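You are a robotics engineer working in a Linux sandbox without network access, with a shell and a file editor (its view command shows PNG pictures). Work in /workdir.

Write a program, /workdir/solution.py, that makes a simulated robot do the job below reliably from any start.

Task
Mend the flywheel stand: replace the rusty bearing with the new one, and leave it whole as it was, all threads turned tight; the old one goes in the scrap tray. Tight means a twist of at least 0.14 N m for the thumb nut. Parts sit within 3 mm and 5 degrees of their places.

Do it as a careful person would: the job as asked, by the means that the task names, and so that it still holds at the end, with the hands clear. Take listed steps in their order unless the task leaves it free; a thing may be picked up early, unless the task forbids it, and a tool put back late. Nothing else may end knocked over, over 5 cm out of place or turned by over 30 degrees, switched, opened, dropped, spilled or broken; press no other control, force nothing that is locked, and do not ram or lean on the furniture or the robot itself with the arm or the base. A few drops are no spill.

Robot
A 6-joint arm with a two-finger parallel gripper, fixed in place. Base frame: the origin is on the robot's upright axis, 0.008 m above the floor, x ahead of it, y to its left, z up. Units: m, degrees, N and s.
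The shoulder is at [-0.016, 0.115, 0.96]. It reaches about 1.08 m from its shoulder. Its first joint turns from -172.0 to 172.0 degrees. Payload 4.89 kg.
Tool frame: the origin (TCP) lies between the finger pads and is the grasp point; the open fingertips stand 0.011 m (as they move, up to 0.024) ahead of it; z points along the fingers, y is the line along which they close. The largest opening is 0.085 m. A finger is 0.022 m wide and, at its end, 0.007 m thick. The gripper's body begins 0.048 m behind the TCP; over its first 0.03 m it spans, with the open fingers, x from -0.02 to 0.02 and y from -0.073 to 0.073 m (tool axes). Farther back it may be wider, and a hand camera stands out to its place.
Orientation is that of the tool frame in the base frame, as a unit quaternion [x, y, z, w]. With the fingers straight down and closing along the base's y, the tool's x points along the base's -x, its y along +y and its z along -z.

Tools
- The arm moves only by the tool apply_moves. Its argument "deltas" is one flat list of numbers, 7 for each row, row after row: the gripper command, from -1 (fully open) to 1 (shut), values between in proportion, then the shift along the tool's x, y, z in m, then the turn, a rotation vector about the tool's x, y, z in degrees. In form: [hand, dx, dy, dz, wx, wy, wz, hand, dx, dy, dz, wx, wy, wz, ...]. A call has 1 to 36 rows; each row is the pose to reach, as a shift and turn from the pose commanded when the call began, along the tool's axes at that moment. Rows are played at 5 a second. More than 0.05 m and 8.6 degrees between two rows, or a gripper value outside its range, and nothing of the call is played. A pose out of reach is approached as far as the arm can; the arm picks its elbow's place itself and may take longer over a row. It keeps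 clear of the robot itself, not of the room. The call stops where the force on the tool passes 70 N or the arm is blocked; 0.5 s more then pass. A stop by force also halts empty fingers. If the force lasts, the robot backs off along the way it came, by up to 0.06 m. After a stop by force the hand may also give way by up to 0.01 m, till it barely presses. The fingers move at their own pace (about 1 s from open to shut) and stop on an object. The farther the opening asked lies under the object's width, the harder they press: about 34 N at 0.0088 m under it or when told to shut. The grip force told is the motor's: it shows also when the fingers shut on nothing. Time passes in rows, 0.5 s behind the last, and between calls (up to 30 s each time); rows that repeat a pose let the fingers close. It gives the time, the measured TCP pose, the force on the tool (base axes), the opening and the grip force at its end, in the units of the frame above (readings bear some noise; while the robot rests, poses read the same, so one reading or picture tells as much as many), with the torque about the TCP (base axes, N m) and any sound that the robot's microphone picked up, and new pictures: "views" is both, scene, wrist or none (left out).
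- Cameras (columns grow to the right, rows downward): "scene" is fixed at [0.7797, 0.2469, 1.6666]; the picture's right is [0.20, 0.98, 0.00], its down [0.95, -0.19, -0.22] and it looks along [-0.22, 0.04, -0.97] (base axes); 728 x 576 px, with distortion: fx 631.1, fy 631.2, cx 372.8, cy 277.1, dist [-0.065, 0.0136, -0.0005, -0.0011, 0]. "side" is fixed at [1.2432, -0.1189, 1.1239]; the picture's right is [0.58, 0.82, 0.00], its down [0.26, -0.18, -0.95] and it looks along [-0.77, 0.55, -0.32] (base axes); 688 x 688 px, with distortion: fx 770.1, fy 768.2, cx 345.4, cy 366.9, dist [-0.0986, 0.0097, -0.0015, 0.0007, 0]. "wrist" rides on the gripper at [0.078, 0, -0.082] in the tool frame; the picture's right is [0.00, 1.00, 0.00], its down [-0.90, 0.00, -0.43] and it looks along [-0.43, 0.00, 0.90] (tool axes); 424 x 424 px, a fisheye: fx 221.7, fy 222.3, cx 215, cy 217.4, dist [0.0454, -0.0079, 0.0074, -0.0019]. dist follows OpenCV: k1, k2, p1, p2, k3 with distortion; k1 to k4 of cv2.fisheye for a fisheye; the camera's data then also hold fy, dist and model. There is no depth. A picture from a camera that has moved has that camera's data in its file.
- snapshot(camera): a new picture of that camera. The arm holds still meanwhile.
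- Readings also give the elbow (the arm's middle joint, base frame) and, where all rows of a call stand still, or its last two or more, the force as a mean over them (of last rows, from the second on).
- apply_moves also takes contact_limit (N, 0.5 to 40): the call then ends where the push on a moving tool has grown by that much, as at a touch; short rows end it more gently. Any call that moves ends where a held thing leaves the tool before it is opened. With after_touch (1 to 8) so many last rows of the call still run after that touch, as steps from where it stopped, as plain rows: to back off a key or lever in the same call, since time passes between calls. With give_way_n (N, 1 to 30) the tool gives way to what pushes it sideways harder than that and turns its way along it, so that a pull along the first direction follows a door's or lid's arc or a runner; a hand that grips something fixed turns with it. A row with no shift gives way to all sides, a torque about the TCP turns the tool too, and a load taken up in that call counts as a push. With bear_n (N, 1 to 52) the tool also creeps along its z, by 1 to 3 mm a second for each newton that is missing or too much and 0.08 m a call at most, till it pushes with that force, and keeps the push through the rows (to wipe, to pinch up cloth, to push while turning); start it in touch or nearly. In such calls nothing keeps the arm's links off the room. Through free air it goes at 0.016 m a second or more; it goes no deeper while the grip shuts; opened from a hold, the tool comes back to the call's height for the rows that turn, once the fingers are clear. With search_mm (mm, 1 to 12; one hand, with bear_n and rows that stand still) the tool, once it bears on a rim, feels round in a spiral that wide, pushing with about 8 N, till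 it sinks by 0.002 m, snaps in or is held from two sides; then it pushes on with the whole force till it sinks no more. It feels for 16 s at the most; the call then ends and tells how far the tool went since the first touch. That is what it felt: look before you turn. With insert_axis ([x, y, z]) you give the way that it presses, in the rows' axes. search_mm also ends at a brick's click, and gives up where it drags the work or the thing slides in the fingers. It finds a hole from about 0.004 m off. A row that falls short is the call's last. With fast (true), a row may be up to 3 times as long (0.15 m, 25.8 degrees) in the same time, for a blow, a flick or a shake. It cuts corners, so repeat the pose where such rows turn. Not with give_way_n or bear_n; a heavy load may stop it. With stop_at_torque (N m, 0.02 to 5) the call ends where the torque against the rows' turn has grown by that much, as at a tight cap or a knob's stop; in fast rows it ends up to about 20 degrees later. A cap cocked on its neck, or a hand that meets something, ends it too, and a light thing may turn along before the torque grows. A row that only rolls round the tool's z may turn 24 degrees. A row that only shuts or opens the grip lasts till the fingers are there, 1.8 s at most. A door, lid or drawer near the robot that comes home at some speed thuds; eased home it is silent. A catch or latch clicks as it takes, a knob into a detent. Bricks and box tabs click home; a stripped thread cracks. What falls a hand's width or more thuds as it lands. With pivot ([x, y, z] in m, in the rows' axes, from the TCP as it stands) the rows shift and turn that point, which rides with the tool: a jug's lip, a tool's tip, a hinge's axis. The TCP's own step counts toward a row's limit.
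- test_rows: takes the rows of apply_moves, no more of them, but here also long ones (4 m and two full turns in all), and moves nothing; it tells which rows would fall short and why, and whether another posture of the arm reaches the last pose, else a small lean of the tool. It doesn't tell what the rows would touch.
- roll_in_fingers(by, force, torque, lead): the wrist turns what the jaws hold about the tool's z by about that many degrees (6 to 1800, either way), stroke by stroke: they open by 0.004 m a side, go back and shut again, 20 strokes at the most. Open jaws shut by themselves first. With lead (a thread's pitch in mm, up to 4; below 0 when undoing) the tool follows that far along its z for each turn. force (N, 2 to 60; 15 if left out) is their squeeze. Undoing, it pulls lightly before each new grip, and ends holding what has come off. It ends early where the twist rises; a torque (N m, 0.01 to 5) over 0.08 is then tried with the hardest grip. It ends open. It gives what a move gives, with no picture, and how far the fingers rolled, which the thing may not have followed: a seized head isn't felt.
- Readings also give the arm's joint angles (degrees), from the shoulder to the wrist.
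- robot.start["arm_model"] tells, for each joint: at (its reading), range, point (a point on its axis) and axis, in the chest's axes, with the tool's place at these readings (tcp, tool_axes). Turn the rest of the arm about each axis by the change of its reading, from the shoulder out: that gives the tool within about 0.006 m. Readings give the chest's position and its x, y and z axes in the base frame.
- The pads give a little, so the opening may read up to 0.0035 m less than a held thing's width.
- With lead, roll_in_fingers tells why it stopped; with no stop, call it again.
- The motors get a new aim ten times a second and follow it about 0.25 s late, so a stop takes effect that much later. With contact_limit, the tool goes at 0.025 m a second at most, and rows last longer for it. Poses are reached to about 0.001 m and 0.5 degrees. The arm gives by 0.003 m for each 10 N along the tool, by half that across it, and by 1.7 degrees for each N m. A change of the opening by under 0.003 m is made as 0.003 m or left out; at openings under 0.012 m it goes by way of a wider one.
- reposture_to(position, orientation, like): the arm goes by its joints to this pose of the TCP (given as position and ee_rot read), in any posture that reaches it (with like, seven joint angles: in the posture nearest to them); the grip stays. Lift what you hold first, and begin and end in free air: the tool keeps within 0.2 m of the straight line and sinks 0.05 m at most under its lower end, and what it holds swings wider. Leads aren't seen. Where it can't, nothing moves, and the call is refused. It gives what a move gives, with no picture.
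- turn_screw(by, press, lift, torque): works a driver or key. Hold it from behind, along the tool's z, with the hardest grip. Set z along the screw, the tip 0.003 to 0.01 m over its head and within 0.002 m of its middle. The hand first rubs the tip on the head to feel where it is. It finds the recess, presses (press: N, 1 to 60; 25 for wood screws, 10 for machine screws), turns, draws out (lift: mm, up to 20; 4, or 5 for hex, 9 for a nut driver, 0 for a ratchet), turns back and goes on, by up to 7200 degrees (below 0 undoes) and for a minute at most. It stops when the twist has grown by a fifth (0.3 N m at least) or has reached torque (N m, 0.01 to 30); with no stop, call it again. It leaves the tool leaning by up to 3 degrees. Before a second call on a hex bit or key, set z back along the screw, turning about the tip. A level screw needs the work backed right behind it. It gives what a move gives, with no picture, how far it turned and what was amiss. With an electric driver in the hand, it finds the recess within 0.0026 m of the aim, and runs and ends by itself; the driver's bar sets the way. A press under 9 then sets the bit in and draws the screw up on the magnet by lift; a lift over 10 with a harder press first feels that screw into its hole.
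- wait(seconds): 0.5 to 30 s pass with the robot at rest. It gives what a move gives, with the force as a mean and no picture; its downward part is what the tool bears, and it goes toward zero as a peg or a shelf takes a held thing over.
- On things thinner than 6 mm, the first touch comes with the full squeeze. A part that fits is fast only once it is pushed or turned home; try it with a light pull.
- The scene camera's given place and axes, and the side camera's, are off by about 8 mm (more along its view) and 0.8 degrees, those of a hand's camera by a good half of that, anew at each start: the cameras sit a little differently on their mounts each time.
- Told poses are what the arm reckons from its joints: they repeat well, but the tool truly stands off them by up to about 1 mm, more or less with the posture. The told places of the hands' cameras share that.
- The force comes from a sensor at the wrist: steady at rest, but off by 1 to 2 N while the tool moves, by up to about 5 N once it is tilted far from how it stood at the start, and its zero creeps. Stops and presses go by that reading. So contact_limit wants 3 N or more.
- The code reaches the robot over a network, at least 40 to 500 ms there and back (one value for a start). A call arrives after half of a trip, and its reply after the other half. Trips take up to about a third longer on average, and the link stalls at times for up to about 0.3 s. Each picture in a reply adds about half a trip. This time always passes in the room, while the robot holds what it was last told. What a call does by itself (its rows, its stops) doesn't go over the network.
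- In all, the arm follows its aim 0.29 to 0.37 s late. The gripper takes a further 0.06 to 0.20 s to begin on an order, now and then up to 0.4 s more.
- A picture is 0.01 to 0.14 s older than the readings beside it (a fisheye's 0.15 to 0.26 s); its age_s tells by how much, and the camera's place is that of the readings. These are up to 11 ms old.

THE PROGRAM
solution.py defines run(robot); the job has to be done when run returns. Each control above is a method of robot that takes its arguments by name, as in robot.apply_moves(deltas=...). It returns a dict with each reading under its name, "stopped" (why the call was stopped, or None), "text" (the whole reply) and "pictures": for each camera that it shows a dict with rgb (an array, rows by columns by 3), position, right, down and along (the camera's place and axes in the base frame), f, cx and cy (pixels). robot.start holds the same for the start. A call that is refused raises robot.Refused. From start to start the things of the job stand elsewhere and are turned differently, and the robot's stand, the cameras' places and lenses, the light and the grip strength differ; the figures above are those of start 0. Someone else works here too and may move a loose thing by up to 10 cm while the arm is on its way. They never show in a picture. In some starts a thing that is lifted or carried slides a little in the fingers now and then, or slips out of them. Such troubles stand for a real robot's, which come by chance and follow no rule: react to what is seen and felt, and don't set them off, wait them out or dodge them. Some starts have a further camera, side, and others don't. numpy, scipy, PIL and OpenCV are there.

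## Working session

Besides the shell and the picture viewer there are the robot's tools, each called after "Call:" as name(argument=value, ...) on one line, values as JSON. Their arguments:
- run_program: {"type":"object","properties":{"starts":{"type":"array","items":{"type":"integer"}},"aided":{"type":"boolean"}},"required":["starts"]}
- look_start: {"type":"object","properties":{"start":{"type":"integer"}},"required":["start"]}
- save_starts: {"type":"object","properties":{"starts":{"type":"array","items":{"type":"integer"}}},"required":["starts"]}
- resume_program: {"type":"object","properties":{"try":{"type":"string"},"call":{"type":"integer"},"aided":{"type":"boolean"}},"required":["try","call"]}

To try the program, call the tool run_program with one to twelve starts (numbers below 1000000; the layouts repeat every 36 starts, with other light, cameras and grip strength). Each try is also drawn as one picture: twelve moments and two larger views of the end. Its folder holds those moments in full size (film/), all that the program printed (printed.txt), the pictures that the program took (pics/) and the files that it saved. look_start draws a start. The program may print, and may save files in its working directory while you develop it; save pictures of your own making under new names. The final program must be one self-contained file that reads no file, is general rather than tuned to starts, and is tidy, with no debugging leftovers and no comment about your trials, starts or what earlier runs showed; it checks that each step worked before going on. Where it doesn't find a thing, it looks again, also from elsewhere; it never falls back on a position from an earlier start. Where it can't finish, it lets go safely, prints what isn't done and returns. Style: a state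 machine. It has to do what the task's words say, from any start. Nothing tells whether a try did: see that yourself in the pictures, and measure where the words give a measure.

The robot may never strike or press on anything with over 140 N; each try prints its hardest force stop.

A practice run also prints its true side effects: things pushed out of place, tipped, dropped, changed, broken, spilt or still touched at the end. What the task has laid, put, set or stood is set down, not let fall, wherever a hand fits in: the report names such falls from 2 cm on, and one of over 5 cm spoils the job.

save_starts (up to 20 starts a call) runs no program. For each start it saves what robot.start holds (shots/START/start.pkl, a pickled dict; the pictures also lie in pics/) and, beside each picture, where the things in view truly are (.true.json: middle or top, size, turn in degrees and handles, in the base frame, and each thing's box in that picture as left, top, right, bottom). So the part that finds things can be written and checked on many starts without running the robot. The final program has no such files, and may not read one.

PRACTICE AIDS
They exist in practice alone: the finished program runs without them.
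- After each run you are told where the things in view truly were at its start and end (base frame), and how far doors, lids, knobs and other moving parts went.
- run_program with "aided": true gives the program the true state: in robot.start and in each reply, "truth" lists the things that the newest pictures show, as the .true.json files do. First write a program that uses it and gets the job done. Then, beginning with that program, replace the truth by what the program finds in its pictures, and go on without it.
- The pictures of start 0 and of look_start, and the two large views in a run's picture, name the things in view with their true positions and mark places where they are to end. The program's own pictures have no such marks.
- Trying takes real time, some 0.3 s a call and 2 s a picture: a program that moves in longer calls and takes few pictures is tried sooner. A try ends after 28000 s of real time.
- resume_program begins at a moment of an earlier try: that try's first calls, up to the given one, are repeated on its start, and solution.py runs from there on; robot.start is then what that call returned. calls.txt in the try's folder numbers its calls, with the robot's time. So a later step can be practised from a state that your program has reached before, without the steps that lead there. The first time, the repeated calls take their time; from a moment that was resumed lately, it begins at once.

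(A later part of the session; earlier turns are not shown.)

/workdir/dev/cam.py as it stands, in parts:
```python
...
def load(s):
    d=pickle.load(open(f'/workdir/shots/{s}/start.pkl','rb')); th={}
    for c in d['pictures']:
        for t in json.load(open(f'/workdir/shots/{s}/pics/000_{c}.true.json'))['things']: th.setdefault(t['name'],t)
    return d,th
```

View /workdir/v/a.jpg

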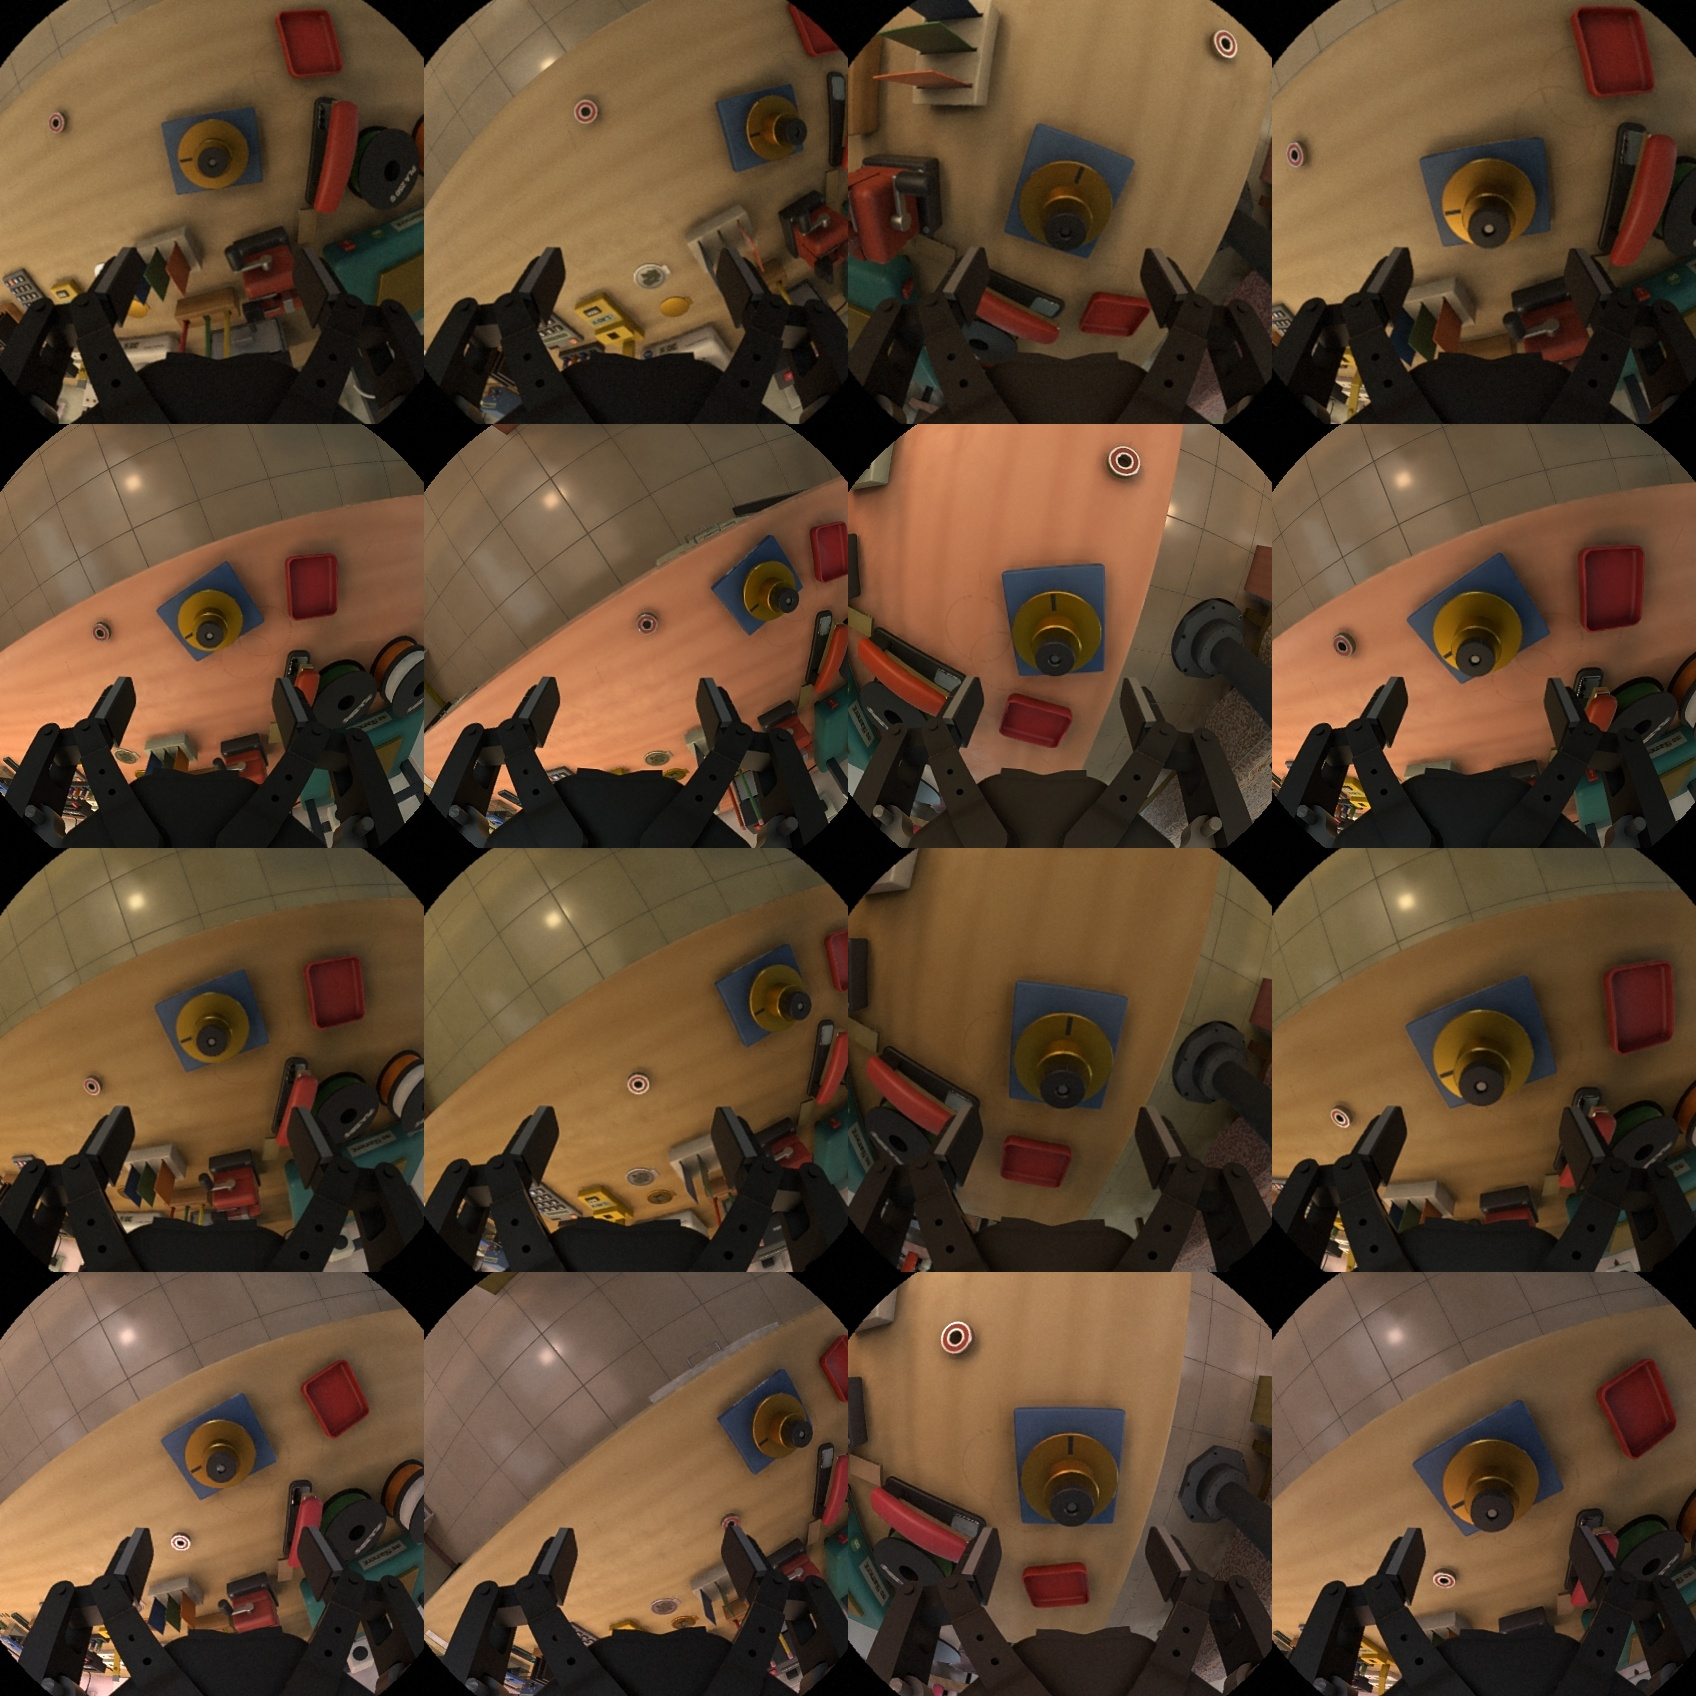

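```bash
cd /workdir && python -c "
import pickle,numpy as np,cv2
ims=[]
for k in range(3,11):
    try: L=pickle.load(open(f'runs/{k:03d}_start9/log.pkl','rb'))
    except Exception as e: print(k,e); continue
    for i,(t,r) in enumerate(L):
        if r.get('pictures') and 'wrist' in r['pictures'] and t!='start':
            im=r['pictures']['wrist']['rgb'][110:350,95:335,::-1].copy()
            im=((im/255.)**0.7*255).astype(np.uint8)
            cv2.putText(im,f'{k}.{i} {t}',(3,14),0,0.45,(0,255,255),1); ims.append(im)
print(len(ims))
while len(ims)%7: ims.append(ims[0]*0)
cv2.imwrite('v/a.jpg',np.vstack([np.hstack(ims[i:i+7]) for i in range(0,len(ims),7)]))
"
```

```text
7 [Errno 2] No such file or directory: 'runs/007_start9/log.pkl'
10 [Errno 2] No such file or directory: 'runs/010_start9/log.pkl'
73
```

View /workdir/v/a.jpg

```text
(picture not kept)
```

```bash
cd /workdir && python -c "
import pickle,numpy as np,cv2
ims=[]
for s in [3,14,16,18,21,29]:
    L=pickle.load(open(f'runs/011_start{s}/log.pkl','rb'))
    p=[r['pictures']['wrist']['rgb'] for t,r in L if t in('survey','calib')][3+s%3]
    im=cv2.resize(p[105:275,130:300,::-1],None,fx=3,fy=3,interpolation=cv2.INTER_CUBIC); ims.append(((im/255.)**0.7*255).astype(np.uint8))
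    if s==3:
        for t in L[0][1]['truth']: print(t)
        print({k:v for k,v in L[1][1]['pictures']['wrist'].items() if k!='rgb'})
cv2.imwrite('v/a.jpg',np.vstack([np.hstack(ims[:3]),np.hstack(ims[3:])]))
" | cut -c1-400 | grep -v -i -E 'spool|stapler|medal'
```

```text
{'name': 'flywheel stand base', 'centre': [0.596, 0.623, 0.809], 'size': [0.115, 0.096, 0.079], 'yaw': -25.0, 'tilt': 0, 'foot_top_z': [0.77, 0.849]}
{'name': 'new bearing', 'centre': [0.758, 0.488, 0.774], 'size': [0.031, 0.031, 0.01], 'yaw': -179.0, 'tilt': 0, 'foot_top_z': [0.769, 0.779]}
{'name': 'brass flywheel', 'centre': [0.596, 0.623, 0.819], 'size': [0.081, 0.081, 0.033], 'yaw': -25.0, 'tilt': 0, 'foot_top_z': [0.802, 0.835]}
{'name': 'thumb nut', 'centre': [0.596, 0.623, 0.843], 'size': [0.029, 0.029, 0.015], 'yaw': -25.0, 'tilt': 0, 'foot_top_z': [0.836, 0.851]}
{'name': 'scrap', 'top': [0.457, 0.731, 0.773], 'size': [0.071, 0.08], 'yaw': -31.0}
{'position': array([0.5573, 0.5977, 1.0543]), 'right': array([-0.6422,  0.7666, -0.0019]), 'down': array([0.693 , 0.5817, 0.426 ]), 'along': array([ 0.3277,  0.2722, -0.9047]), 'f': 221.7, 'cx': 215.0, 'cy': 217.4, 'fy': 222.3, 'dist': array([ 0.0454, -0.0079,  0.0074, -0.0019]), 'model': 'fisheye', 'age_s': 0.218}
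```

View /workdir/v/a.jpg

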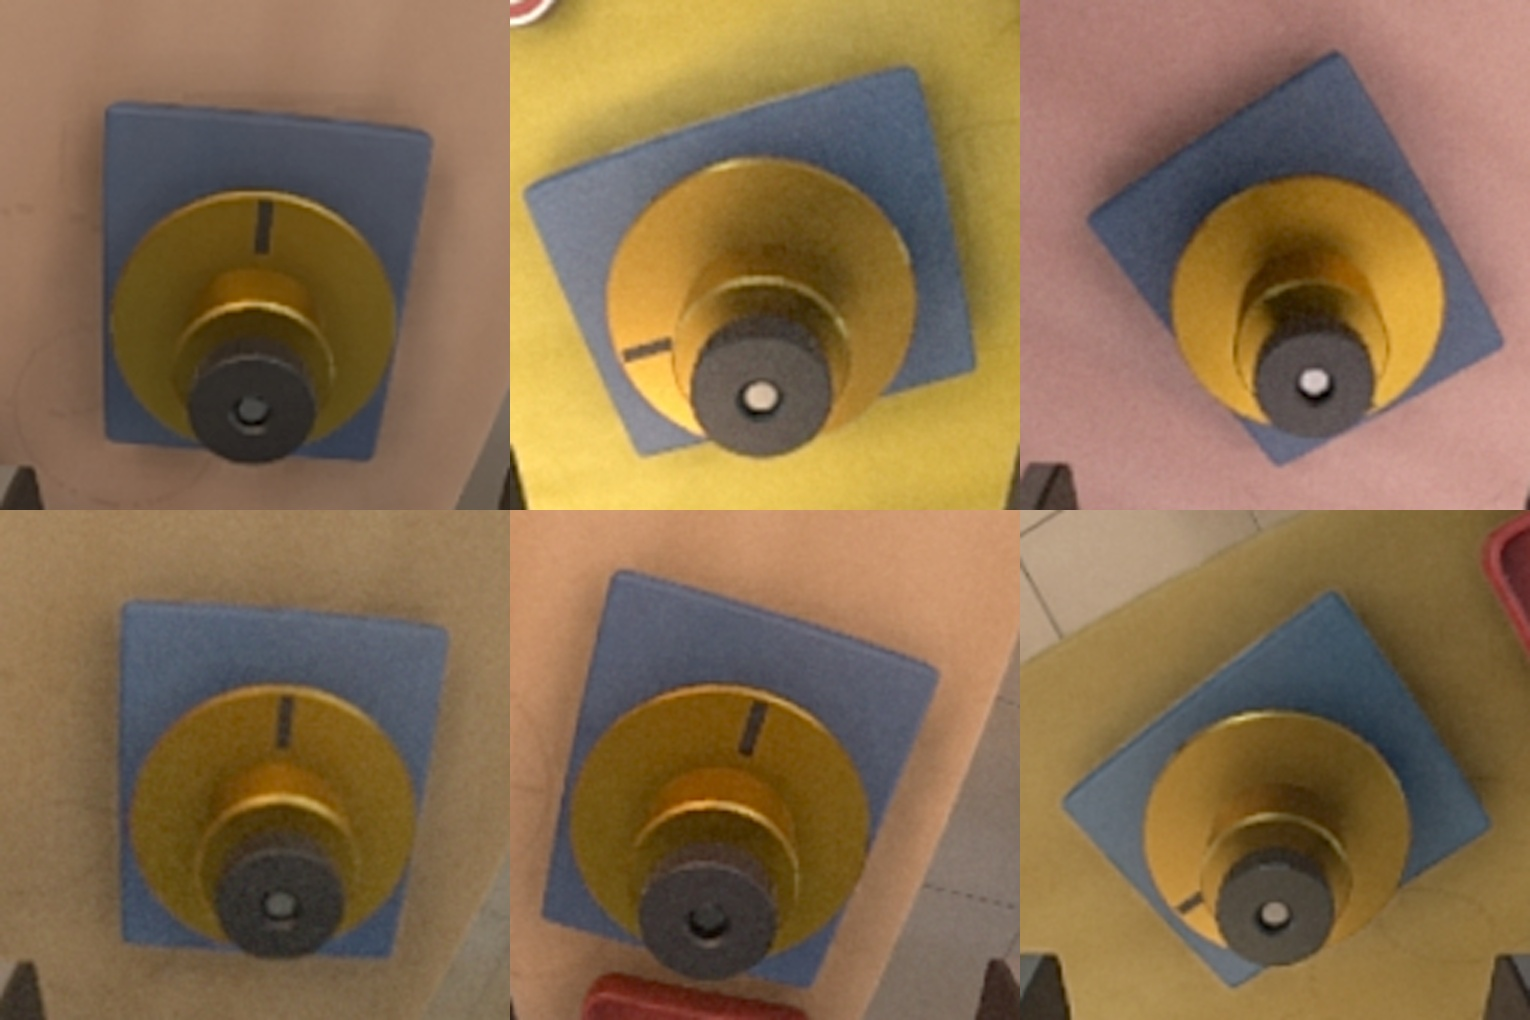

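```bash
mkdir -p /workdir/src && cd /workdir && cat > dev/v1.py <<'EOF'
import numpy as np, cv2, pickle, sys
from scipy.spatial.transform import Rotation
from scipy.optimize import least_squares
np.set_printoptions(precision=2,suppress=True,linewidth=170)

class View:
    def __init__(self, pic, mount=None):
        self.pic=pic; self.rgb=np.asarray(pic['rgb'],np.float32); self.remount(np.zeros(6) if mount is None else mount)
    def remount(self,m):
        axes=np.array([self.pic[k] for k in ('right','down','along')],float)
        self.origin=np.asarray(self.pic['position'],float)+m[:3]@axes
        self.axes=Rotation.from_rotvec(m[3:]).as_matrix()@axes
    def project(self,P):
        q=(np.asarray(P)-self.origin)@self.axes.T; pic=self.pic; k=pic['dist']
        if pic['model']=='fisheye':
            r=np.hypot(q[...,0],q[...,1])+1e-12; t=np.arctan2(r,q[...,2]); t2=t*t
            d=t*(1+t2*(k[0]+t2*(k[1]+t2*(k[2]+t2*k[3]))))/r
            x,y=q[...,0]*d,q[...,1]*d
        else:
            a,b=q[...,0]/q[...,2],q[...,1]/q[...,2]; r=a*a+b*b; g=1+r*(k[0]+r*(k[1]+r*k[4]))
            x=a*g+2*k[2]*a*b+k[3]*(r+2*a*a); y=b*g+k[2]*(r+2*b*b)+2*k[3]*a*b
        return np.stack([pic['f']*x+pic['cx'],pic['fy']*y+pic['cy']],-1)
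    def sample(self,px):
        return cv2.remap(self.rgb,px.astype(np.float32),None,cv2.INTER_LINEAR,borderMode=cv2.BORDER_REPLICATE)
def grid(c,half,res):
    a=np.arange(-half,half+res/2,res); return np.stack(np.meshgrid(c[0]+a,c[1]+a),-1)
def top(view,g,z):
    return view.sample(view.project(np.dstack([g,np.full(g.shape[:2],z)])))
def ringk(r0,r1,res):
    n=int(np.ceil(r1/res))+1; a=np.arange(-n,n+1)*res; x,y=np.meshgrid(a,a); r=np.hypot(x,y)
    w=np.clip((r-r0)/res+0.5,0,1)*np.clip((r1-r)/res+0.5,0,1); return (w/w.sum()).astype(np.float32),np.arctan2(y,x)
def tints(rgb):
    l=np.log(rgb+8); return np.stack([l.mean(-1),l[...,0]-l[...,1],l[...,2]-l[...,1]],-1)
OPP=np.array([[.33,.33,.33],[.8,-.8,0],[-.35,-.35,.7]],np.float32)
def round_score(im,r,res):
    f=cv2.GaussianBlur(np.log(im+12)@OPP.T,(0,0),0.8)
    gx=cv2.Sobel(f,-1,1,0)/8; gy=cv2.Sobel(f,-1,0,1)/8
    n=(gx*gx+gy*gy).sum(-1)+0.02**2
    k,t=ringk(r-res,r+res,res)
    return cv2.filter2D((gx*gx-gy*gy).sum(-1)/n,-1,k*np.cos(2*t))+cv2.filter2D(2*(gx*gy).sum(-1)/n,-1,k*np.sin(2*t))
EOF
cat > dev/t1.py <<'EOF'
import sys; sys.path.insert(0,'dev')
from v1 import *; from cam import load
def best(sc,g,c,rad=0.04):
    d=np.linalg.norm(g-np.array(c[:2]),axis=-1); a=np.where(d<rad,sc,-9); b=np.where(d>=rad+0.02,sc,-9)
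    i=np.unravel_index(a.argmax(),a.shape); j=np.unravel_index(b.argmax(),a.shape); return a.max(),b.max(),i,j
ims=[]
for s in range(40):
    d,th=load(s); v=View(d['pictures']['scene']); g=grid((0.62,0.35),0.55,0.001); im=top(v,g,0.77); t=tints(im)
    rm=lambda r0,r1: cv2.filter2D(t,-1,ringk(r0,r1,0.001)[0])
    A,B,C=rm(.043,.048),rm(.08,.09),rm(.02,.033)
    bl=lambda X:X[...,2]-0.3*X[...,1]
    st=best(bl(A)-bl(B),g,th['flywheel stand base']['centre'])
    T0,T1=rm(0,.033),rm(.056,.064)
    tr=best(T0[...,1]-T1[...,1],g,(th.get('scrap') or {}).get('top') or th['scrap tray']['centre'])
    rs=(round_score(im,0.0155,0.001)+round_score(im,0.0125,0.001)+round_score(im,0.0085,0.001)+round_score(im,0.0057,0.001))/4
    be=best(rs,g,th['new bearing']['centre']); i=be[2]
    print(s,'stand %.2f %.2f'%st[:2],'tray %.2f %.2f'%tr[:2],T0[tr[2]],'brg %.2f %.2f'%be[:2],rm(.0095,.0115)[i],rm(.0135,.0145)[i],rm(.02,.025)[i])
    ims.append(cv2.resize(im[i[0]-24:i[0]+25,i[1]-24:i[1]+25,::-1],None,fx=3,fy=3))
cv2.imwrite('v/a.jpg',np.vstack([np.hstack(ims[i:i+10]) for i in range(0,40,10)]))
EOF
python dev/t1.py
```

```text
0 stand 0.63 0.48 tray 0.83 0.56 [ 4.01  1.02 -0.51] brg 0.93 0.54 [ 4.55  0.61 -0.38] [ 4.99  0.18 -0.27] [ 4.79  0.2  -0.48]
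1 stand 0.07 0.25 tray 0.45 0.23 [ 4.06  0.97 -0.15] brg 0.91 0.44 [ 4.37  0.59 -0.3 ] [ 4.91  0.22 -0.19] [ 4.75  0.4  -0.36]
2 stand 0.51 0.28 tray 0.59 0.33 [ 3.93  1.07 -0.36] brg 0.91 0.61 [ 4.38  0.77 -0.34] [ 4.89  0.37 -0.2 ] [ 4.7   0.48 -0.4 ]
3 stand 0.40 0.35 tray 0.76 0.51 [ 3.69  1.13 -0.25] brg 0.82 0.52 [ 4.24  0.81 -0.15] [ 4.5   0.38 -0.14] [ 4.58  0.39 -0.25]
4 stand 0.14 0.31 tray 0.56 0.40 [ 4.1   0.9  -0.11] brg -9.00 0.42 [ 4.01  0.13 -0.03] [ 4.01  0.13 -0.03] [ 4.01  0.12 -0.03]Traceback (most recent call last):
  File "/workdir/dev/t1.py", line 18, in <module>
    ims.append(cv2.resize(im[i[0]-24:i[0]+25,i[1]-24:i[1]+25,::-1],None,fx=3,fy=3))
               ~~~~~~~~~~^^^^^^^^^^^^^^^^^^^^^^^^^^^^^^^^^^^^^^^^^^^^^^^^^^^^^^^^^
cv2.error: OpenCV(4.12.0) /io/opencv/modules/imgproc/src/resize.cpp:4208: error: (-215:Assertion failed) !ssize.empty() in function 'resize'
```

View /workdir/v/a.jpg

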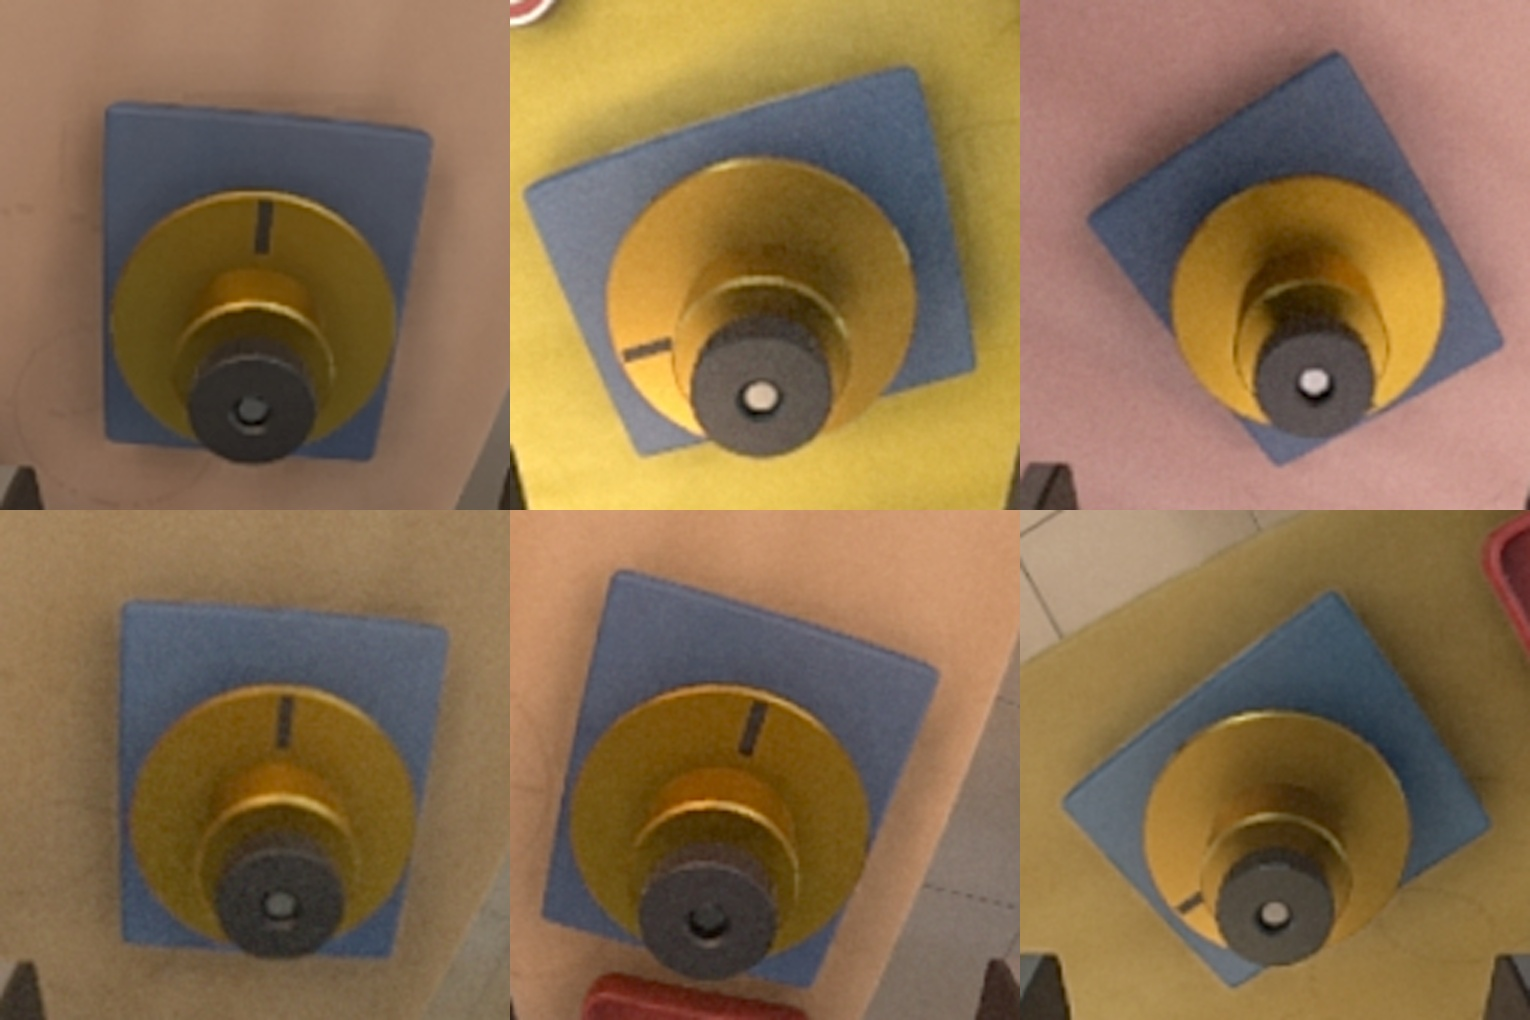

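```bash
cd /workdir && cat >> dev/v1.py <<'EOF'
def box_score(f,size,res,eps):
    f=cv2.GaussianBlur(f,(0,0),1.5); gx=cv2.Sobel(f,-1,1,0)/8; gy=cv2.Sobel(f,-1,0,1)/8; n=np.sqrt(gx*gx+gy*gy+eps**2); gx/=n; gy/=n
    m=int(np.hypot(*size)/2/res)+2; H,W=f.shape; gx=np.pad(gx,m); gy=np.pad(gy,m)
    best=np.full(f.shape,-1,np.float32); by=np.zeros(f.shape)
    for yaw in range(0,180,6):
        sides=[]
        for k in range(4):
            a=np.radians(yaw+90*k); nn=np.array([np.cos(a),np.sin(a)]); t=np.array([-nn[1],nn[0]])
            d=np.clip(-(gx*np.float32(nn[0])+gy*np.float32(nn[1])),0,1)**3; acc=0
            for u in np.linspace(-.4,.4,7):
                i,j=np.rint((nn*size[k%2]/2+t*u*size[1-k%2])/res).astype(int)+m; acc=acc+d[j:j+H,i:i+W]
            sides.append(acc/7)
        sc=np.mean(sides,0); by[sc>best]=yaw; best=np.maximum(best,sc)
    return best,by
EOF
cat > dev/t1.py <<'EOF'
import sys,time; sys.path.insert(0,'dev')
from v1 import *; from cam import load
def best(sc,g,c,rad=0.04):
    d=np.linalg.norm(g-np.array(c[:2]),axis=-1); a=np.where(d<rad,sc,-9); b=np.where(d>=rad+0.02,sc,-9)
    i=np.unravel_index(a.argmax(),a.shape); j=np.unravel_index(b.argmax(),a.shape); return a.max(),b.max(),i,j
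ims=[]
for s in range(40):
    d,th=load(s); v=View(d['pictures']['scene']); c=v.origin+v.axes[2]*(0.76-v.origin[2])/v.axes[2,2]
    t0=time.time(); g=grid(c,0.56,0.002); t=tints(top(v,g,0.775))
    st=best(box_score(t[...,2]-t[...,1],(.116,.097),0.002,0.03)[0],g,th['flywheel stand base']['centre'])
    tr=best(box_score(t[...,1].copy(),(.086,.076),0.002,0.03)[0],g,(th.get('scrap') or {}).get('top') or th['scrap tray']['centre'])
    e=(g[st[2]]-th['flywheel stand base']['centre'][:2])*1000
    g=grid(c,0.56,0.001); im=top(v,g,0.77); t=tints(im)
    rm=lambda r0,r1: cv2.filter2D(t,-1,ringk(r0,r1,0.001)[0])
    rs=(round_score(im,0.0155,0.001)+round_score(im,0.0125,0.001)+round_score(im,0.0085,0.001)+round_score(im,0.0057,0.001))/4
    be=best(rs,g,th['new bearing']['centre']); i=be[2]
    print(s,'st %.2f %.2f'%st[:2],e.round(),'tr %.2f %.2f'%tr[:2],'br %.2f %.2f'%be[:2],'%.2f'%(rm(.0095,.0115)[i][1]-rm(.0135,.0145)[i][1]))
EOF
time python dev/t1.py
```

```text
0 st 0.95 0.49 [-4. -8.] tr 0.89 0.66 br 0.92 0.54 0.42
1 st 0.95 0.41 [-1. 10.] tr 0.87 0.63 br 0.92 0.57 0.40
2 st 0.89 0.55 [12. 13.] tr 0.83 0.56 br 0.90 0.61 0.40
3 st 0.89 0.48 [-20.  18.] tr 0.85 0.50 br 0.83 0.51 0.43
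4 st 0.94 0.41 [  1. -11.] tr 0.88 0.48 br 0.95 0.66 0.47
5 st 0.90 0.43 [-4.  2.] tr 0.91 0.68 br 0.86 0.54 0.41
6 st 0.92 0.46 [ 10. -12.] tr 0.82 0.38 br 0.94 0.61 0.33
7 st 0.85 0.32 [12.  3.] tr 0.87 0.47 br 0.94 0.53 0.40
8 st 0.86 0.49 [17.  7.] tr 0.83 0.60 br 0.92 0.44 0.46
9 st 0.82 0.43 [-5. -3.] tr 0.89 0.44 br 0.96 0.62 0.41
10 st 0.94 0.49 [-23.  -2.] tr 0.90 0.71 br 0.91 0.61 0.46
11 st 0.92 0.53 [-5. 18.] tr 0.89 0.65 br 0.90 0.51 0.38
12 st 0.95 0.60 [-15.   8.] tr 0.87 0.52 br 0.95 0.66 0.54
13 st 0.84 0.61 [-10.   4.] tr 0.77 0.59 br 0.93 0.64 0.29
14 st 0.95 0.66 [-27.   5.] tr 0.91 0.51 br 0.95 0.61 0.64
15 st 0.85 0.41 [-0.  4.] tr 0.91 0.61 br 0.89 0.59 0.49
16 st 0.88 0.59 [-23.  -3.] tr 0.90 0.71 br 0.84 0.69 0.42
17 st 0.77 0.53 [ 4. 10.] tr 0.74 0.66 br 0.93 0.51 0.37
18 st 0.90 0.49 [4. 8.] tr 0.91 0.56 br 0.88 0.56 0.51
19 st 0.96 0.47 [17.  8.] tr 0.77 0.46 br 0.96 0.70 0.29
20 st 0.95 0.57 [ 0. -3.] tr 0.88 0.55 br 0.93 0.60 0.37
21 st 0.94 0.45 [-9. -2.] tr 0.86 0.65 br 0.88 0.56 0.36
22 st 0.91 0.44 [-4.  2.] tr 0.87 0.48 br 0.95 0.66 0.39
23 st 0.91 0.44 [0. 3.] tr 0.88 0.60 br 0.70 0.67 0.17
24 st 0.95 0.45 [-7.  3.] tr 0.89 0.49 br 0.90 0.53 0.47
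25 st 0.94 0.52 [ 10. -17.] tr 0.93 0.45 br 0.94 0.60 0.43
26 st 0.88 0.46 [0. 4.] tr 0.89 0.61 br 0.83 0.61 0.31
27 st 0.93 0.41 [12. -7.] tr 0.84 0.46 br 0.91 0.65 0.58
28 st 0.90 0.50 [  7. -12.] tr 0.81 0.68 br 0.89 0.51 0.52
29 st 0.87 0.58 [8. 3.] tr 0.67 0.66 br 0.96 0.59 0.43
30 st 0.95 0.48 [2. 7.] tr 0.87 0.45 br 0.96 0.67 0.35
31 st 0.90 0.48 [ 4. 10.] tr 0.87 0.67 br 0.90 0.62 0.55
32 st 0.92 0.44 [-6.  9.] tr 0.85 0.46 br 0.96 0.67 0.37
33 st 0.85 0.40 [ 5. -2.] tr 0.83 0.47 br 0.93 0.69 0.37
34 st 0.97 0.54 [14. -6.] tr 0.86 0.51 br 0.92 0.67 0.36
35 st 0.84 0.51 [ 4. -9.] tr 0.79 0.63 br 0.85 0.58 0.43
36 st 0.96 0.45 [ 9. 10.] tr 0.89 0.49 br 0.89 0.64 0.53
37 st 0.87 0.67 [-1. 17.] tr 0.87 0.71 br 0.94 0.66 0.35
38 st 0.95 0.62 [-12.  -3.] tr 0.87 0.49 br 0.89 0.48 0.43
39 st 0.95 0.58 [-11.   2.] tr 0.92 0.50 br 0.97 0.61 0.49
real	1m3.336s
user	1m1.067s
sys	0m2.706s
```

```bash
cd /workdir && cat >> dev/v1.py <<'EOF'
from collections import namedtuple
Solid=namedtuple('Solid','half low high hole',defaults=(False,))
def outline(s):
    if np.isscalar(s.half):
        a=np.linspace(0,2*np.pi,int(np.clip(s.half*2400,16,64)),endpoint=False); n=np.c_[np.cos(a),np.sin(a)]; return n*s.half,n
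    n=np.repeat([[1,0],[0,1],[-1,0],[0,-1]],16,0); u=np.tile(np.linspace(-.82,.82,16),4)[:,None]
    return (n+u*n[:,::-1])*s.half,n.astype(float)
def place(pose,P): return pose[:3]+Rotation.from_euler('zyx',pose[5:2:-1]).apply(P*pose[6])
def silhouette(view,model,pose):
    eye=Rotation.from_euler('zyx',pose[5:2:-1]).inv().apply(view.origin-pose[:3])/pose[6]; out=[]
    for k,s in enumerate(model):
        p,n=outline(s); near=(((eye[:2]-p)*n).sum(1)>0)&(not s.hole)
        P=np.c_[p,np.where(near,s.low,s.high)]; ok=np.ones(len(P),bool)
        for o in model:
            if o is not s and not o.hole and np.isscalar(o.half):
                for z in np.linspace(o.low,o.high,5):
                    t=(z-P[:,2])/(eye[2]-P[:,2]); q=p+t[:,None]*(eye[:2]-p); ok&=(t<=1e-6)|(np.hypot(*q.T)>o.half+0.0015)
        out.append(np.c_[P,n,np.zeros(len(P)),np.full(len(P),k)][ok])
    return np.vstack(out)
def edges(view,model,pose,reach):
    S=silhouette(view,model,pose); P=S[:,:3]; N=S[:,3:6]; T=np.cross([0,0,1],N)
    px=view.project(place(pose,P)); t=view.project(place(pose,P+1e-4*T))-px; t/=np.linalg.norm(t,axis=1,keepdims=True); n=t[:,::-1]*[1,-1]
    d=np.arange(-reach-1.5,reach+1.6,0.25)
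    prof=sum(view.sample(px[:,None]+d[None,:,None]*n[:,None]+u*t[:,None]) for u in (-1,0,1))/3@OPP.T
    g=np.linalg.norm(prof[:,8:]-prof[:,:-8],axis=-1); g=cv2.GaussianBlur(g,(7,1),1.5); d=d[4:-4]
    peak=(g[:,1:-1]>=g[:,:-2])&(g[:,1:-1]>=g[:,2:])
    i=(g[:,1:-1]*peak*np.exp(-.5*(d[1:-1]/reach)**2)).argmax(1)+1; r=np.arange(len(P)); a,b,c=g[r,i-1],g[r,i],g[r,i+1]
    off=d[i]+0.125*np.clip((a-c)/(a-2*b+c-1e-9),-1,1); w=np.clip(b/(4+0.15*prof[...,0].mean(1)),0,1)*peak[r,i-1]
    return P,px+off[:,None]*n,n,w,S[:,6]
def solve(views,found,pose,sig,mount=None,msig=np.zeros(6),prior=None,scale=0.4):
    x0=np.r_[pose,np.zeros(6) if mount is None else mount]; sig=np.r_[sig,msig]; free=sig>0; pr=x0 if prior is None else prior
    def full(u): x=x0.copy(); x[free]+=u*sig[free]; return x
    def miss(x):
        if mount is not None:
            for v in views: v.remount(x[7:])
        return np.concatenate([((v.project(place(x,f[0]))-f[1])*f[2]).sum(1) for v,f in zip(views,found)])
    w=np.concatenate([f[3] for f in found])
    def res(u):
        x=full(u); m=miss(x); return np.r_[w*np.sign(m)*scale*np.sqrt(np.log1p((m/scale)**2)),(x-pr)[free]/sig[free]]
    x=full(least_squares(res,np.zeros(free.sum()),method='lm').x); return x,miss(x),w
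def fit(view,model,pose,sig,reaches=(6,3,2,2)):
    pr=np.r_[pose,np.zeros(6)]
    for r in reaches:
        f=edges(view,model,pose,r); x,m,w=solve([view],[f],pose,sig,prior=pr,scale=r/4); pose=x[:7]
    return pose,np.mean((abs(m)<0.8)*w),f
PLATE=Solid((.06,.05),0.0005,.0175); DISC=Solid(.042,.0345,.0415); HUB=Solid(.021,.042,.0675); NUT=Solid(.015,.075,.0845)
EOF
cat > dev/t2.py <<'EOF'
import sys,time; sys.path.insert(0,'dev')
from v1 import *
ims=[]
for s in [0,1,3,8,14,16,18,21,23,29,30,32]:
    L=pickle.load(open(f'runs/011_start{s}/log.pkl','rb')); th={t['name']:t for t in L[0][1]['truth']}; b=th['flywheel stand base']
    V=[View(r['pictures']['wrist']) for t,r in L if t in('survey','calib')]; F=[]; Q=[]; M=[PLATE,DISC,HUB,NUT]; t0=time.time()
    for v in V:
        g=grid(b['centre'],0.15,0.002); t=tints(top(v,g,0.775)); sc,by=box_score(t[...,2]-t[...,1],(.116,.097),0.002,0.03); i=np.unravel_index(sc.argmax(),sc.shape)
        pose=np.r_[g[i],0.758,0,0,np.radians(by[i]),0.965]
        pose,q,f=fit(v,[PLATE],pose,[.01,.01,.02,0,0,.2,.03],(10,6,3))
        pose,q,f=fit(v,M,pose,[.01,.01,.02,.01,.01,.2,.03],(4,3,2)); F.append(f); Q.append((sc.max(),q))
    pose[3:5]=0; ms=np.array([.006,.006,.008,.01,.01,.01]); mount=np.zeros(6); sg=[.02,.02,.03,0,0,.2,.05]
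    pr=np.r_[pose,mount]
    x,m,w=solve(V,F,pose,sg,mount,ms,scale=5)
    for k in range(2):
        F=[edges(v,M,x[:7],2) for v in V]; x,m,w=solve(V,F,x[:7],sg,x[7:],ms,prior=pr)
    K=np.concatenate([f[4] for f in F])
    dz=[r['position'][2] for t,r in L if t in('disc','nut')]; fz=[r['force'][2] for t,r in L if t in('disc','nut')]
    print(s,np.min(Q,0),'err',(x[:3]-[*b['centre'][:2],b['foot_top_z'][0]])*1000,'s %.3f %.3f'%(x[6],(b['size'][0]+b['size'][1]+b['size'][2])/.302),'m',x[7:10]*1000,np.degrees(x[10:]),'res',np.array([np.median(m[K==k]) for k in range(4)]),'%.2f'%np.median(abs(m)),'touch %.1f %.1f'%((dz[0]-.0198-.042*x[6]-x[2])*1000,(dz[1]-.0242-.085*x[6]-x[2])*1000),'%.1f'%((th['thumb nut']['foot_top_z'][1]-b['foot_top_z'][0]-.085*x[6])*1000))
    v=V[4]; im=cv2.resize(v.rgb[...,::-1],None,fx=3,fy=3,interpolation=cv2.INTER_CUBIC).clip(0,255).astype(np.uint8)
    for p in v.project(place(x,F[4][0])): cv2.circle(im,tuple(np.rint(p*3+1).astype(int)),1,(0,255,0),-1)
    ims.append(im[345:825,405:885])
cv2.imwrite('v/a.jpg',np.vstack([np.hstack(ims[i:i+3]) for i in range(0,6,3)]))
EOF
time python dev/t2.py
```

```text
0 [0.64 0.46] err [-0.75  0.26 -3.76] s 0.926 0.944 m [-1.79  1.77  7.12] [ 0.27 -0.05  0.44] res [-0.07 -0.11  0.1   0.36] 0.33 touch 4.3 6.7 3.3
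1 [0.68 0.81] err [-0.32 -0.04 -3.87] s 0.935 0.954 m [ 5.31 -5.66 -6.04] [ 0.74 -0.47  0.1 ] res [-0.08 -0.12  0.1   0.18] 0.26 touch 5.0 6.0 1.6
3 [0.56 0.83] err [-0.06 -0.3   3.43] s 0.949 0.960 m [-2.93 -2.53 -2.32] [0.2  0.2  0.01] res [-0.05 -0.07  0.02  0.21] 0.27 touch -3.6 -3.3 0.3
8 [0.63 0.43] err [0.03 0.39 8.15] s 0.967 0.983 m [ 3.22  0.65 -2.35] [0.14 0.42 0.07] res [-0.07 -0.15  0.1   0.21] 0.32 touch -7.2 -6.8 0.8
14 [0.59 0.45] err [-0.21  0.07  7.02] s 0.978 0.993 m [-0.33  4.26  3.34] [ 0.14  0.04 -0.37] res [-0.06 -0.12  0.02  0.21] 0.31 touch -6.2 -5.8 1.8
16 [0.62 0.81] err [0.03 0.1  1.27] s 0.915 0.924 m [-5.57 -5.26 -2.33] [0.73 0.16 0.25] res [-0.06 -0.11  0.24  0.23] 0.26 touch -1.0 0.7 2.3
18 [0.73 0.84] err [-0.14  0.07  4.93] s 0.934 0.944 m [-5.91  1.78  1.32] [ 0.28 -0.21 -0.08] res [-0.05 -0.02  0.01  0.1 ] 0.29 touch -4.9 -4.8 0.7
21 [0.56 0.78] err [0.58 0.7  8.28] s 0.979 0.993 m [ 2.79  1.05 -2.91] [ 0.61 -0.34 -0.27] res [-0.06 -0.14  0.12  0.3 ] 0.30 touch -7.4 -5.1 2.8
23 [0.59 0.85] err [-0.27 -0.23  1.58] s 0.974 0.993 m [-7.64 -2.63 -3.81] [ 0.63 -0.27 -0.17] res [-0.13 -0.11  0.09  0.3 ] 0.33 touch -1.3 -0.2 1.2
29 [0.69 0.84] err [-0.02 -0.1  -2.65] s 0.940 0.954 m [ 0.09 -2.38 -6.32] [-0.22  0.48 -0.25] res [-0.07 -0.18  0.01  0.28] 0.33 touch 3.3 4.6 2.1
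30 [0.66 0.46] err [-0.05 -0.1  -3.26] s 0.957 0.970 m [ 0.5  -3.32 -5.45] [ 0.17  0.28 -0.09] res [-0.03 -0.06  0.05  0.2 ] 0.26 touch 3.2 3.9 0.7
32 [0.65 0.76] err [-1.2   0.7   1.55] s 0.953 0.970 m [-1.03 -1.26  2.84] [ 0.78 -0.43 -0.49] res [-0.09 -0.15  0.19  0.44] 0.34 touch -0.2 2.7 4.0
real	0m8.054s
user	0m7.990s
sys	0m0.256s
```

```bash
cd /workdir && cat > dev/t3.py <<'EOF'
import sys,time; sys.path.insert(0,'dev')
from v1 import *
D=[]
for s in [0,1,3,8,14,16,18,21,23,29,30,32]:
    L=pickle.load(open(f'runs/011_start{s}/log.pkl','rb')); th={t['name']:t for t in L[0][1]['truth']}; b=th['flywheel stand base']
    V=[View(r['pictures']['wrist']) for t,r in L if t in('survey','calib')]; F=[]; Q=[]
    sc_=(sum(b['size'])+th['brass flywheel']['size'][0]+th['brass flywheel']['size'][2])/(.302+.084+.034)
    dz=[r['position'][2] for t,r in L if t in('disc','nut')]; z=dz[0]-.0198-.042*sc_; lift=(dz[1]-.0242-z)/sc_-.085
    M=[PLATE,DISC,HUB,Solid(NUT.half,NUT.low+lift,NUT.high+lift)]
    for v in V:
        g=grid(b['centre'],0.15,0.002); t=tints(top(v,g,0.775)); sc,by=box_score(t[...,2]-t[...,1],(.116,.097),0.002,0.03); i=np.unravel_index(sc.argmax(),sc.shape)
        pose=np.r_[g[i],0.758,0,0,np.radians(by[i]),0.965]
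        pose,q,f=fit(v,[PLATE],pose,[.01,.01,.02,0,0,.2,.03],(10,6,3))
        pose,q,f=fit(v,M,pose,[.01,.01,.02,.01,.01,.2,.03],(4,3,2)); F.append(f); Q.append(q)
    pose[3:5]=0; pose[2]=z; pose[6]=sc_; ms=np.array([.006,.006,.008,.01,.01,.01]); mount=np.zeros(6); sg=[.02,.02,0,0,0,.2,0]
    pr=np.r_[pose,mount]
    x,m,w=solve(V,F,pose,sg,mount,ms,scale=5)
    for k in range(2):
        F=[edges(v,M,x[:7],2) for v in V]; x,m,w=solve(V,F,x[:7],sg,x[7:],ms,prior=pr)
    print(s,np.array(Q),'z %.1f lift %.1f'%((z-th['new bearing']['foot_top_z'][0])*1000,lift*1000),(x[:2]-b['centre'][:2])*1000,'%.2f'%np.median(abs(m)))
    D.append((V,F,x))
def res(u,ret=False):
    out=[]
    for k,(V,F,x0) in enumerate(D):
        x=x0.copy(); d=u[12+k*10:22+k*10]*1e-3; x[[0,1,5,6,7,8,9,10,11,12]]+=d
        for v,f in zip(V,F):
            v.remount(x[7:]); P=f[0].copy(); K=f[4].astype(int)
            for j in range(4):
                m=K==j; low=P[:,2]<P[m,2].max()-1e-5
                if j==0: P[m,:2]+=np.sign(P[m,:2])*u[0]*1e-3
                else: P[m,:2]*=1+u[3*j]*1e-3/np.hypot(*P[m][0,:2])
                P[m&low,2]+=u[3*j+1]*1e-3; P[m&~low,2]+=u[3*j+2]*1e-3
            m=((v.project(place(x,P))-f[1])*f[2]).sum(1); out.append(m if ret else f[3]*np.sign(m)*.4*np.sqrt(np.log1p((m/.4)**2)))
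        if not ret: out.append([d[3]/0.0005])
    return np.concatenate(out)
u=np.zeros(132)
for it in range(4):
    r=res(u); J=np.array([(res(u+e*1e-3)-r)/1e-3 for e in np.eye(132)]).T; u-=np.linalg.lstsq(J,r,rcond=None)[0]
print(u[:12].reshape(4,3),np.median(abs(res(u,True))))
EOF
time python dev/t3.py
```

```text
0 [0.89 0.45 0.86 0.81 0.86 0.89] z -0.1 lift 1.8 [-0.92  0.21] 0.35
1 [0.97 0.8  0.86 0.89 0.92 0.89] z 0.4 lift 0.3 [-0.35 -0.05] 0.31
3 [0.91 0.82 0.86 0.88 0.9  0.9 ] z 0.3 lift -0.3 [-0.11 -0.34] 0.31
8 [0.9  0.43 0.83 0.84 0.86 0.88] z 0.4 lift -0.2 [0.01 0.3 ] 0.34
14 [0.89 0.45 0.8  0.86 0.84 0.88] z 0.2 lift -0.2 [-0.22  0.02] 0.34
16 [0.95 0.82 0.86 0.87 0.83 0.89] z -0.1 lift 1.4 [-0.08  0.08] 0.29
18 [0.87 0.84 0.86 0.86 0.88 0.85] z -0.4 lift -0.3 [-0.2   0.05] 0.30
21 [0.94 0.82 0.87 0.93 0.91 0.88] z 0.3 lift 1.7 [0.45 0.65] 0.34
23 [0.94 0.85 0.86 0.86 0.88 0.86] z -0.5 lift 0.3 [-0.32 -0.31] 0.40
29 [0.95 0.84 0.9  0.83 0.84 0.86] z 0.1 lift 0.8 [-0.04 -0.08] 0.30
30 [0.9  0.45 0.92 0.88 0.86 0.87] z -0.6 lift 0.2 [-0.09 -0.14] 0.30
32 [0.93 0.85 0.87 0.86 0.84 0.92] z 0.7 lift 2.2 [-1.23  0.57] 0.38
[[-0.23 29.73 23.84]
 [-0.38 28.67 24.83]
 [-0.08 26.14 25.41]
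 [-0.08 24.61 24.9 ]] 0.21602293659778696
real	0m12.592s
user	0m13.006s
sys	0m0.212s
```

```bash
cd /workdir && cat >> dev/v1.py <<'EOF'
PLATE=Solid((.0598,.0498),0.005,.0166); DISC=Solid(.0417,.038,.0415); HUB=Solid(.021,.043,.068); NUT=Solid(.015,.075,.0845)
EOF
sed -i 's/^def res(u,ret=False):/pickle.dump([([v.pic for v in V],x) for V,F,x in D],open("dev\/cal.pkl","wb")); sys.exit()\ndef res(u,ret=False):/' dev/t3.py && python dev/t3.py | cut -c1-100 && cat > dev/t4.py <<'EOF'
import sys,time; sys.path.insert(0,'dev')
from v1 import *
ims=[]
for pics,x in pickle.load(open('dev/cal.pkl','rb')):
    g=grid(x,0.38,0.002); E=[]; seen=[]; T=[]
    for p in pics[:3]:
        v=View(p,x[7:]); px=v.project(np.dstack([g,np.full(g.shape[:2],x[2])]))
        ok=(px[...,1]<235)&(px[...,1]>3)&(abs(px[...,0]-212)<205)&(np.hypot(px[...,0]-215,px[...,1]-217)<225)
        im=v.sample(px); f=cv2.GaussianBlur(np.log(im+12)@OPP.T,(0,0),1.5)
        e=np.sqrt((cv2.Sobel(f,-1,1,0)**2+cv2.Sobel(f,-1,0,1)**2).sum(-1))/8
        E.append(e*ok); seen.append(ok); T.append(im*ok[...,None])
    n=np.sum(seen,0); im=np.sum(T,0)/np.maximum(n,1)[...,None]; e=np.max(E,0)
    o=im.copy(); o[e>0.012]=(0,120,255); o[e>0.02]=(0,255,0); o[e>0.035]=(255,255,255)
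    ims.append(o[::-1,:,::-1])
cv2.imwrite('v/a.jpg',np.vstack([np.hstack(ims[i:i+4]) for i in range(0,12,4)]))
EOF
python dev/t4.py
```

```text
0 [0.89 0.46 0.89 0.85 0.92 0.93] z -0.1 lift 1.8 [-0.88  0.16] 0.25
1 [0.98 0.85 0.9  0.89 0.96 0.95] z 0.4 lift 0.3 [-0.26 -0.03] 0.19
3 [0.91 0.83 0.88 0.9  0.97 0.94] z 0.3 lift -0.3 [-0.05 -0.42] 0.18
8 [0.89 0.83 0.89 0.86 0.95 0.91] z 0.4 lift -0.2 [0.05 0.33] 0.25
14 [0.89 0.47 0.86 0.88 0.91 0.91] z 0.2 lift -0.2 [-0.2  -0.02] 0.23
16 [0.94 0.84 0.9  0.89 0.92 0.95] z -0.1 lift 1.4 [-0.22 -0.02] 0.21
18 [0.87 0.94 0.85 0.87 0.92 0.88] z -0.4 lift -0.3 [-0.13  0.01] 0.25
21 [0.93 0.85 0.88 0.95 0.95 0.91] z 0.3 lift 1.7 [0.46 0.55] 0.19
23 [0.94 0.88 0.89 0.89 0.94 0.91] z -0.5 lift 0.3 [-0.25 -0.34] 0.26
29 [0.94 0.88 0.9  0.87 0.93 0.92] z 0.1 lift 0.8 [ 0.04 -0.11] 0.21
30 [0.89 0.46 0.92 0.9  0.95 0.92] z -0.6 lift 0.2 [-0.05 -0.24] 0.20
32 [0.92 0.88 0.92 0.89 0.89 0.94] z 0.7 lift 2.2 [-1.17  0.62] 0.23[ WARN:0@0.677] global loadsave.cpp:1063 imwrite_ Unsupported depth image for selected encoder is fallbacked to CV_8U.
```

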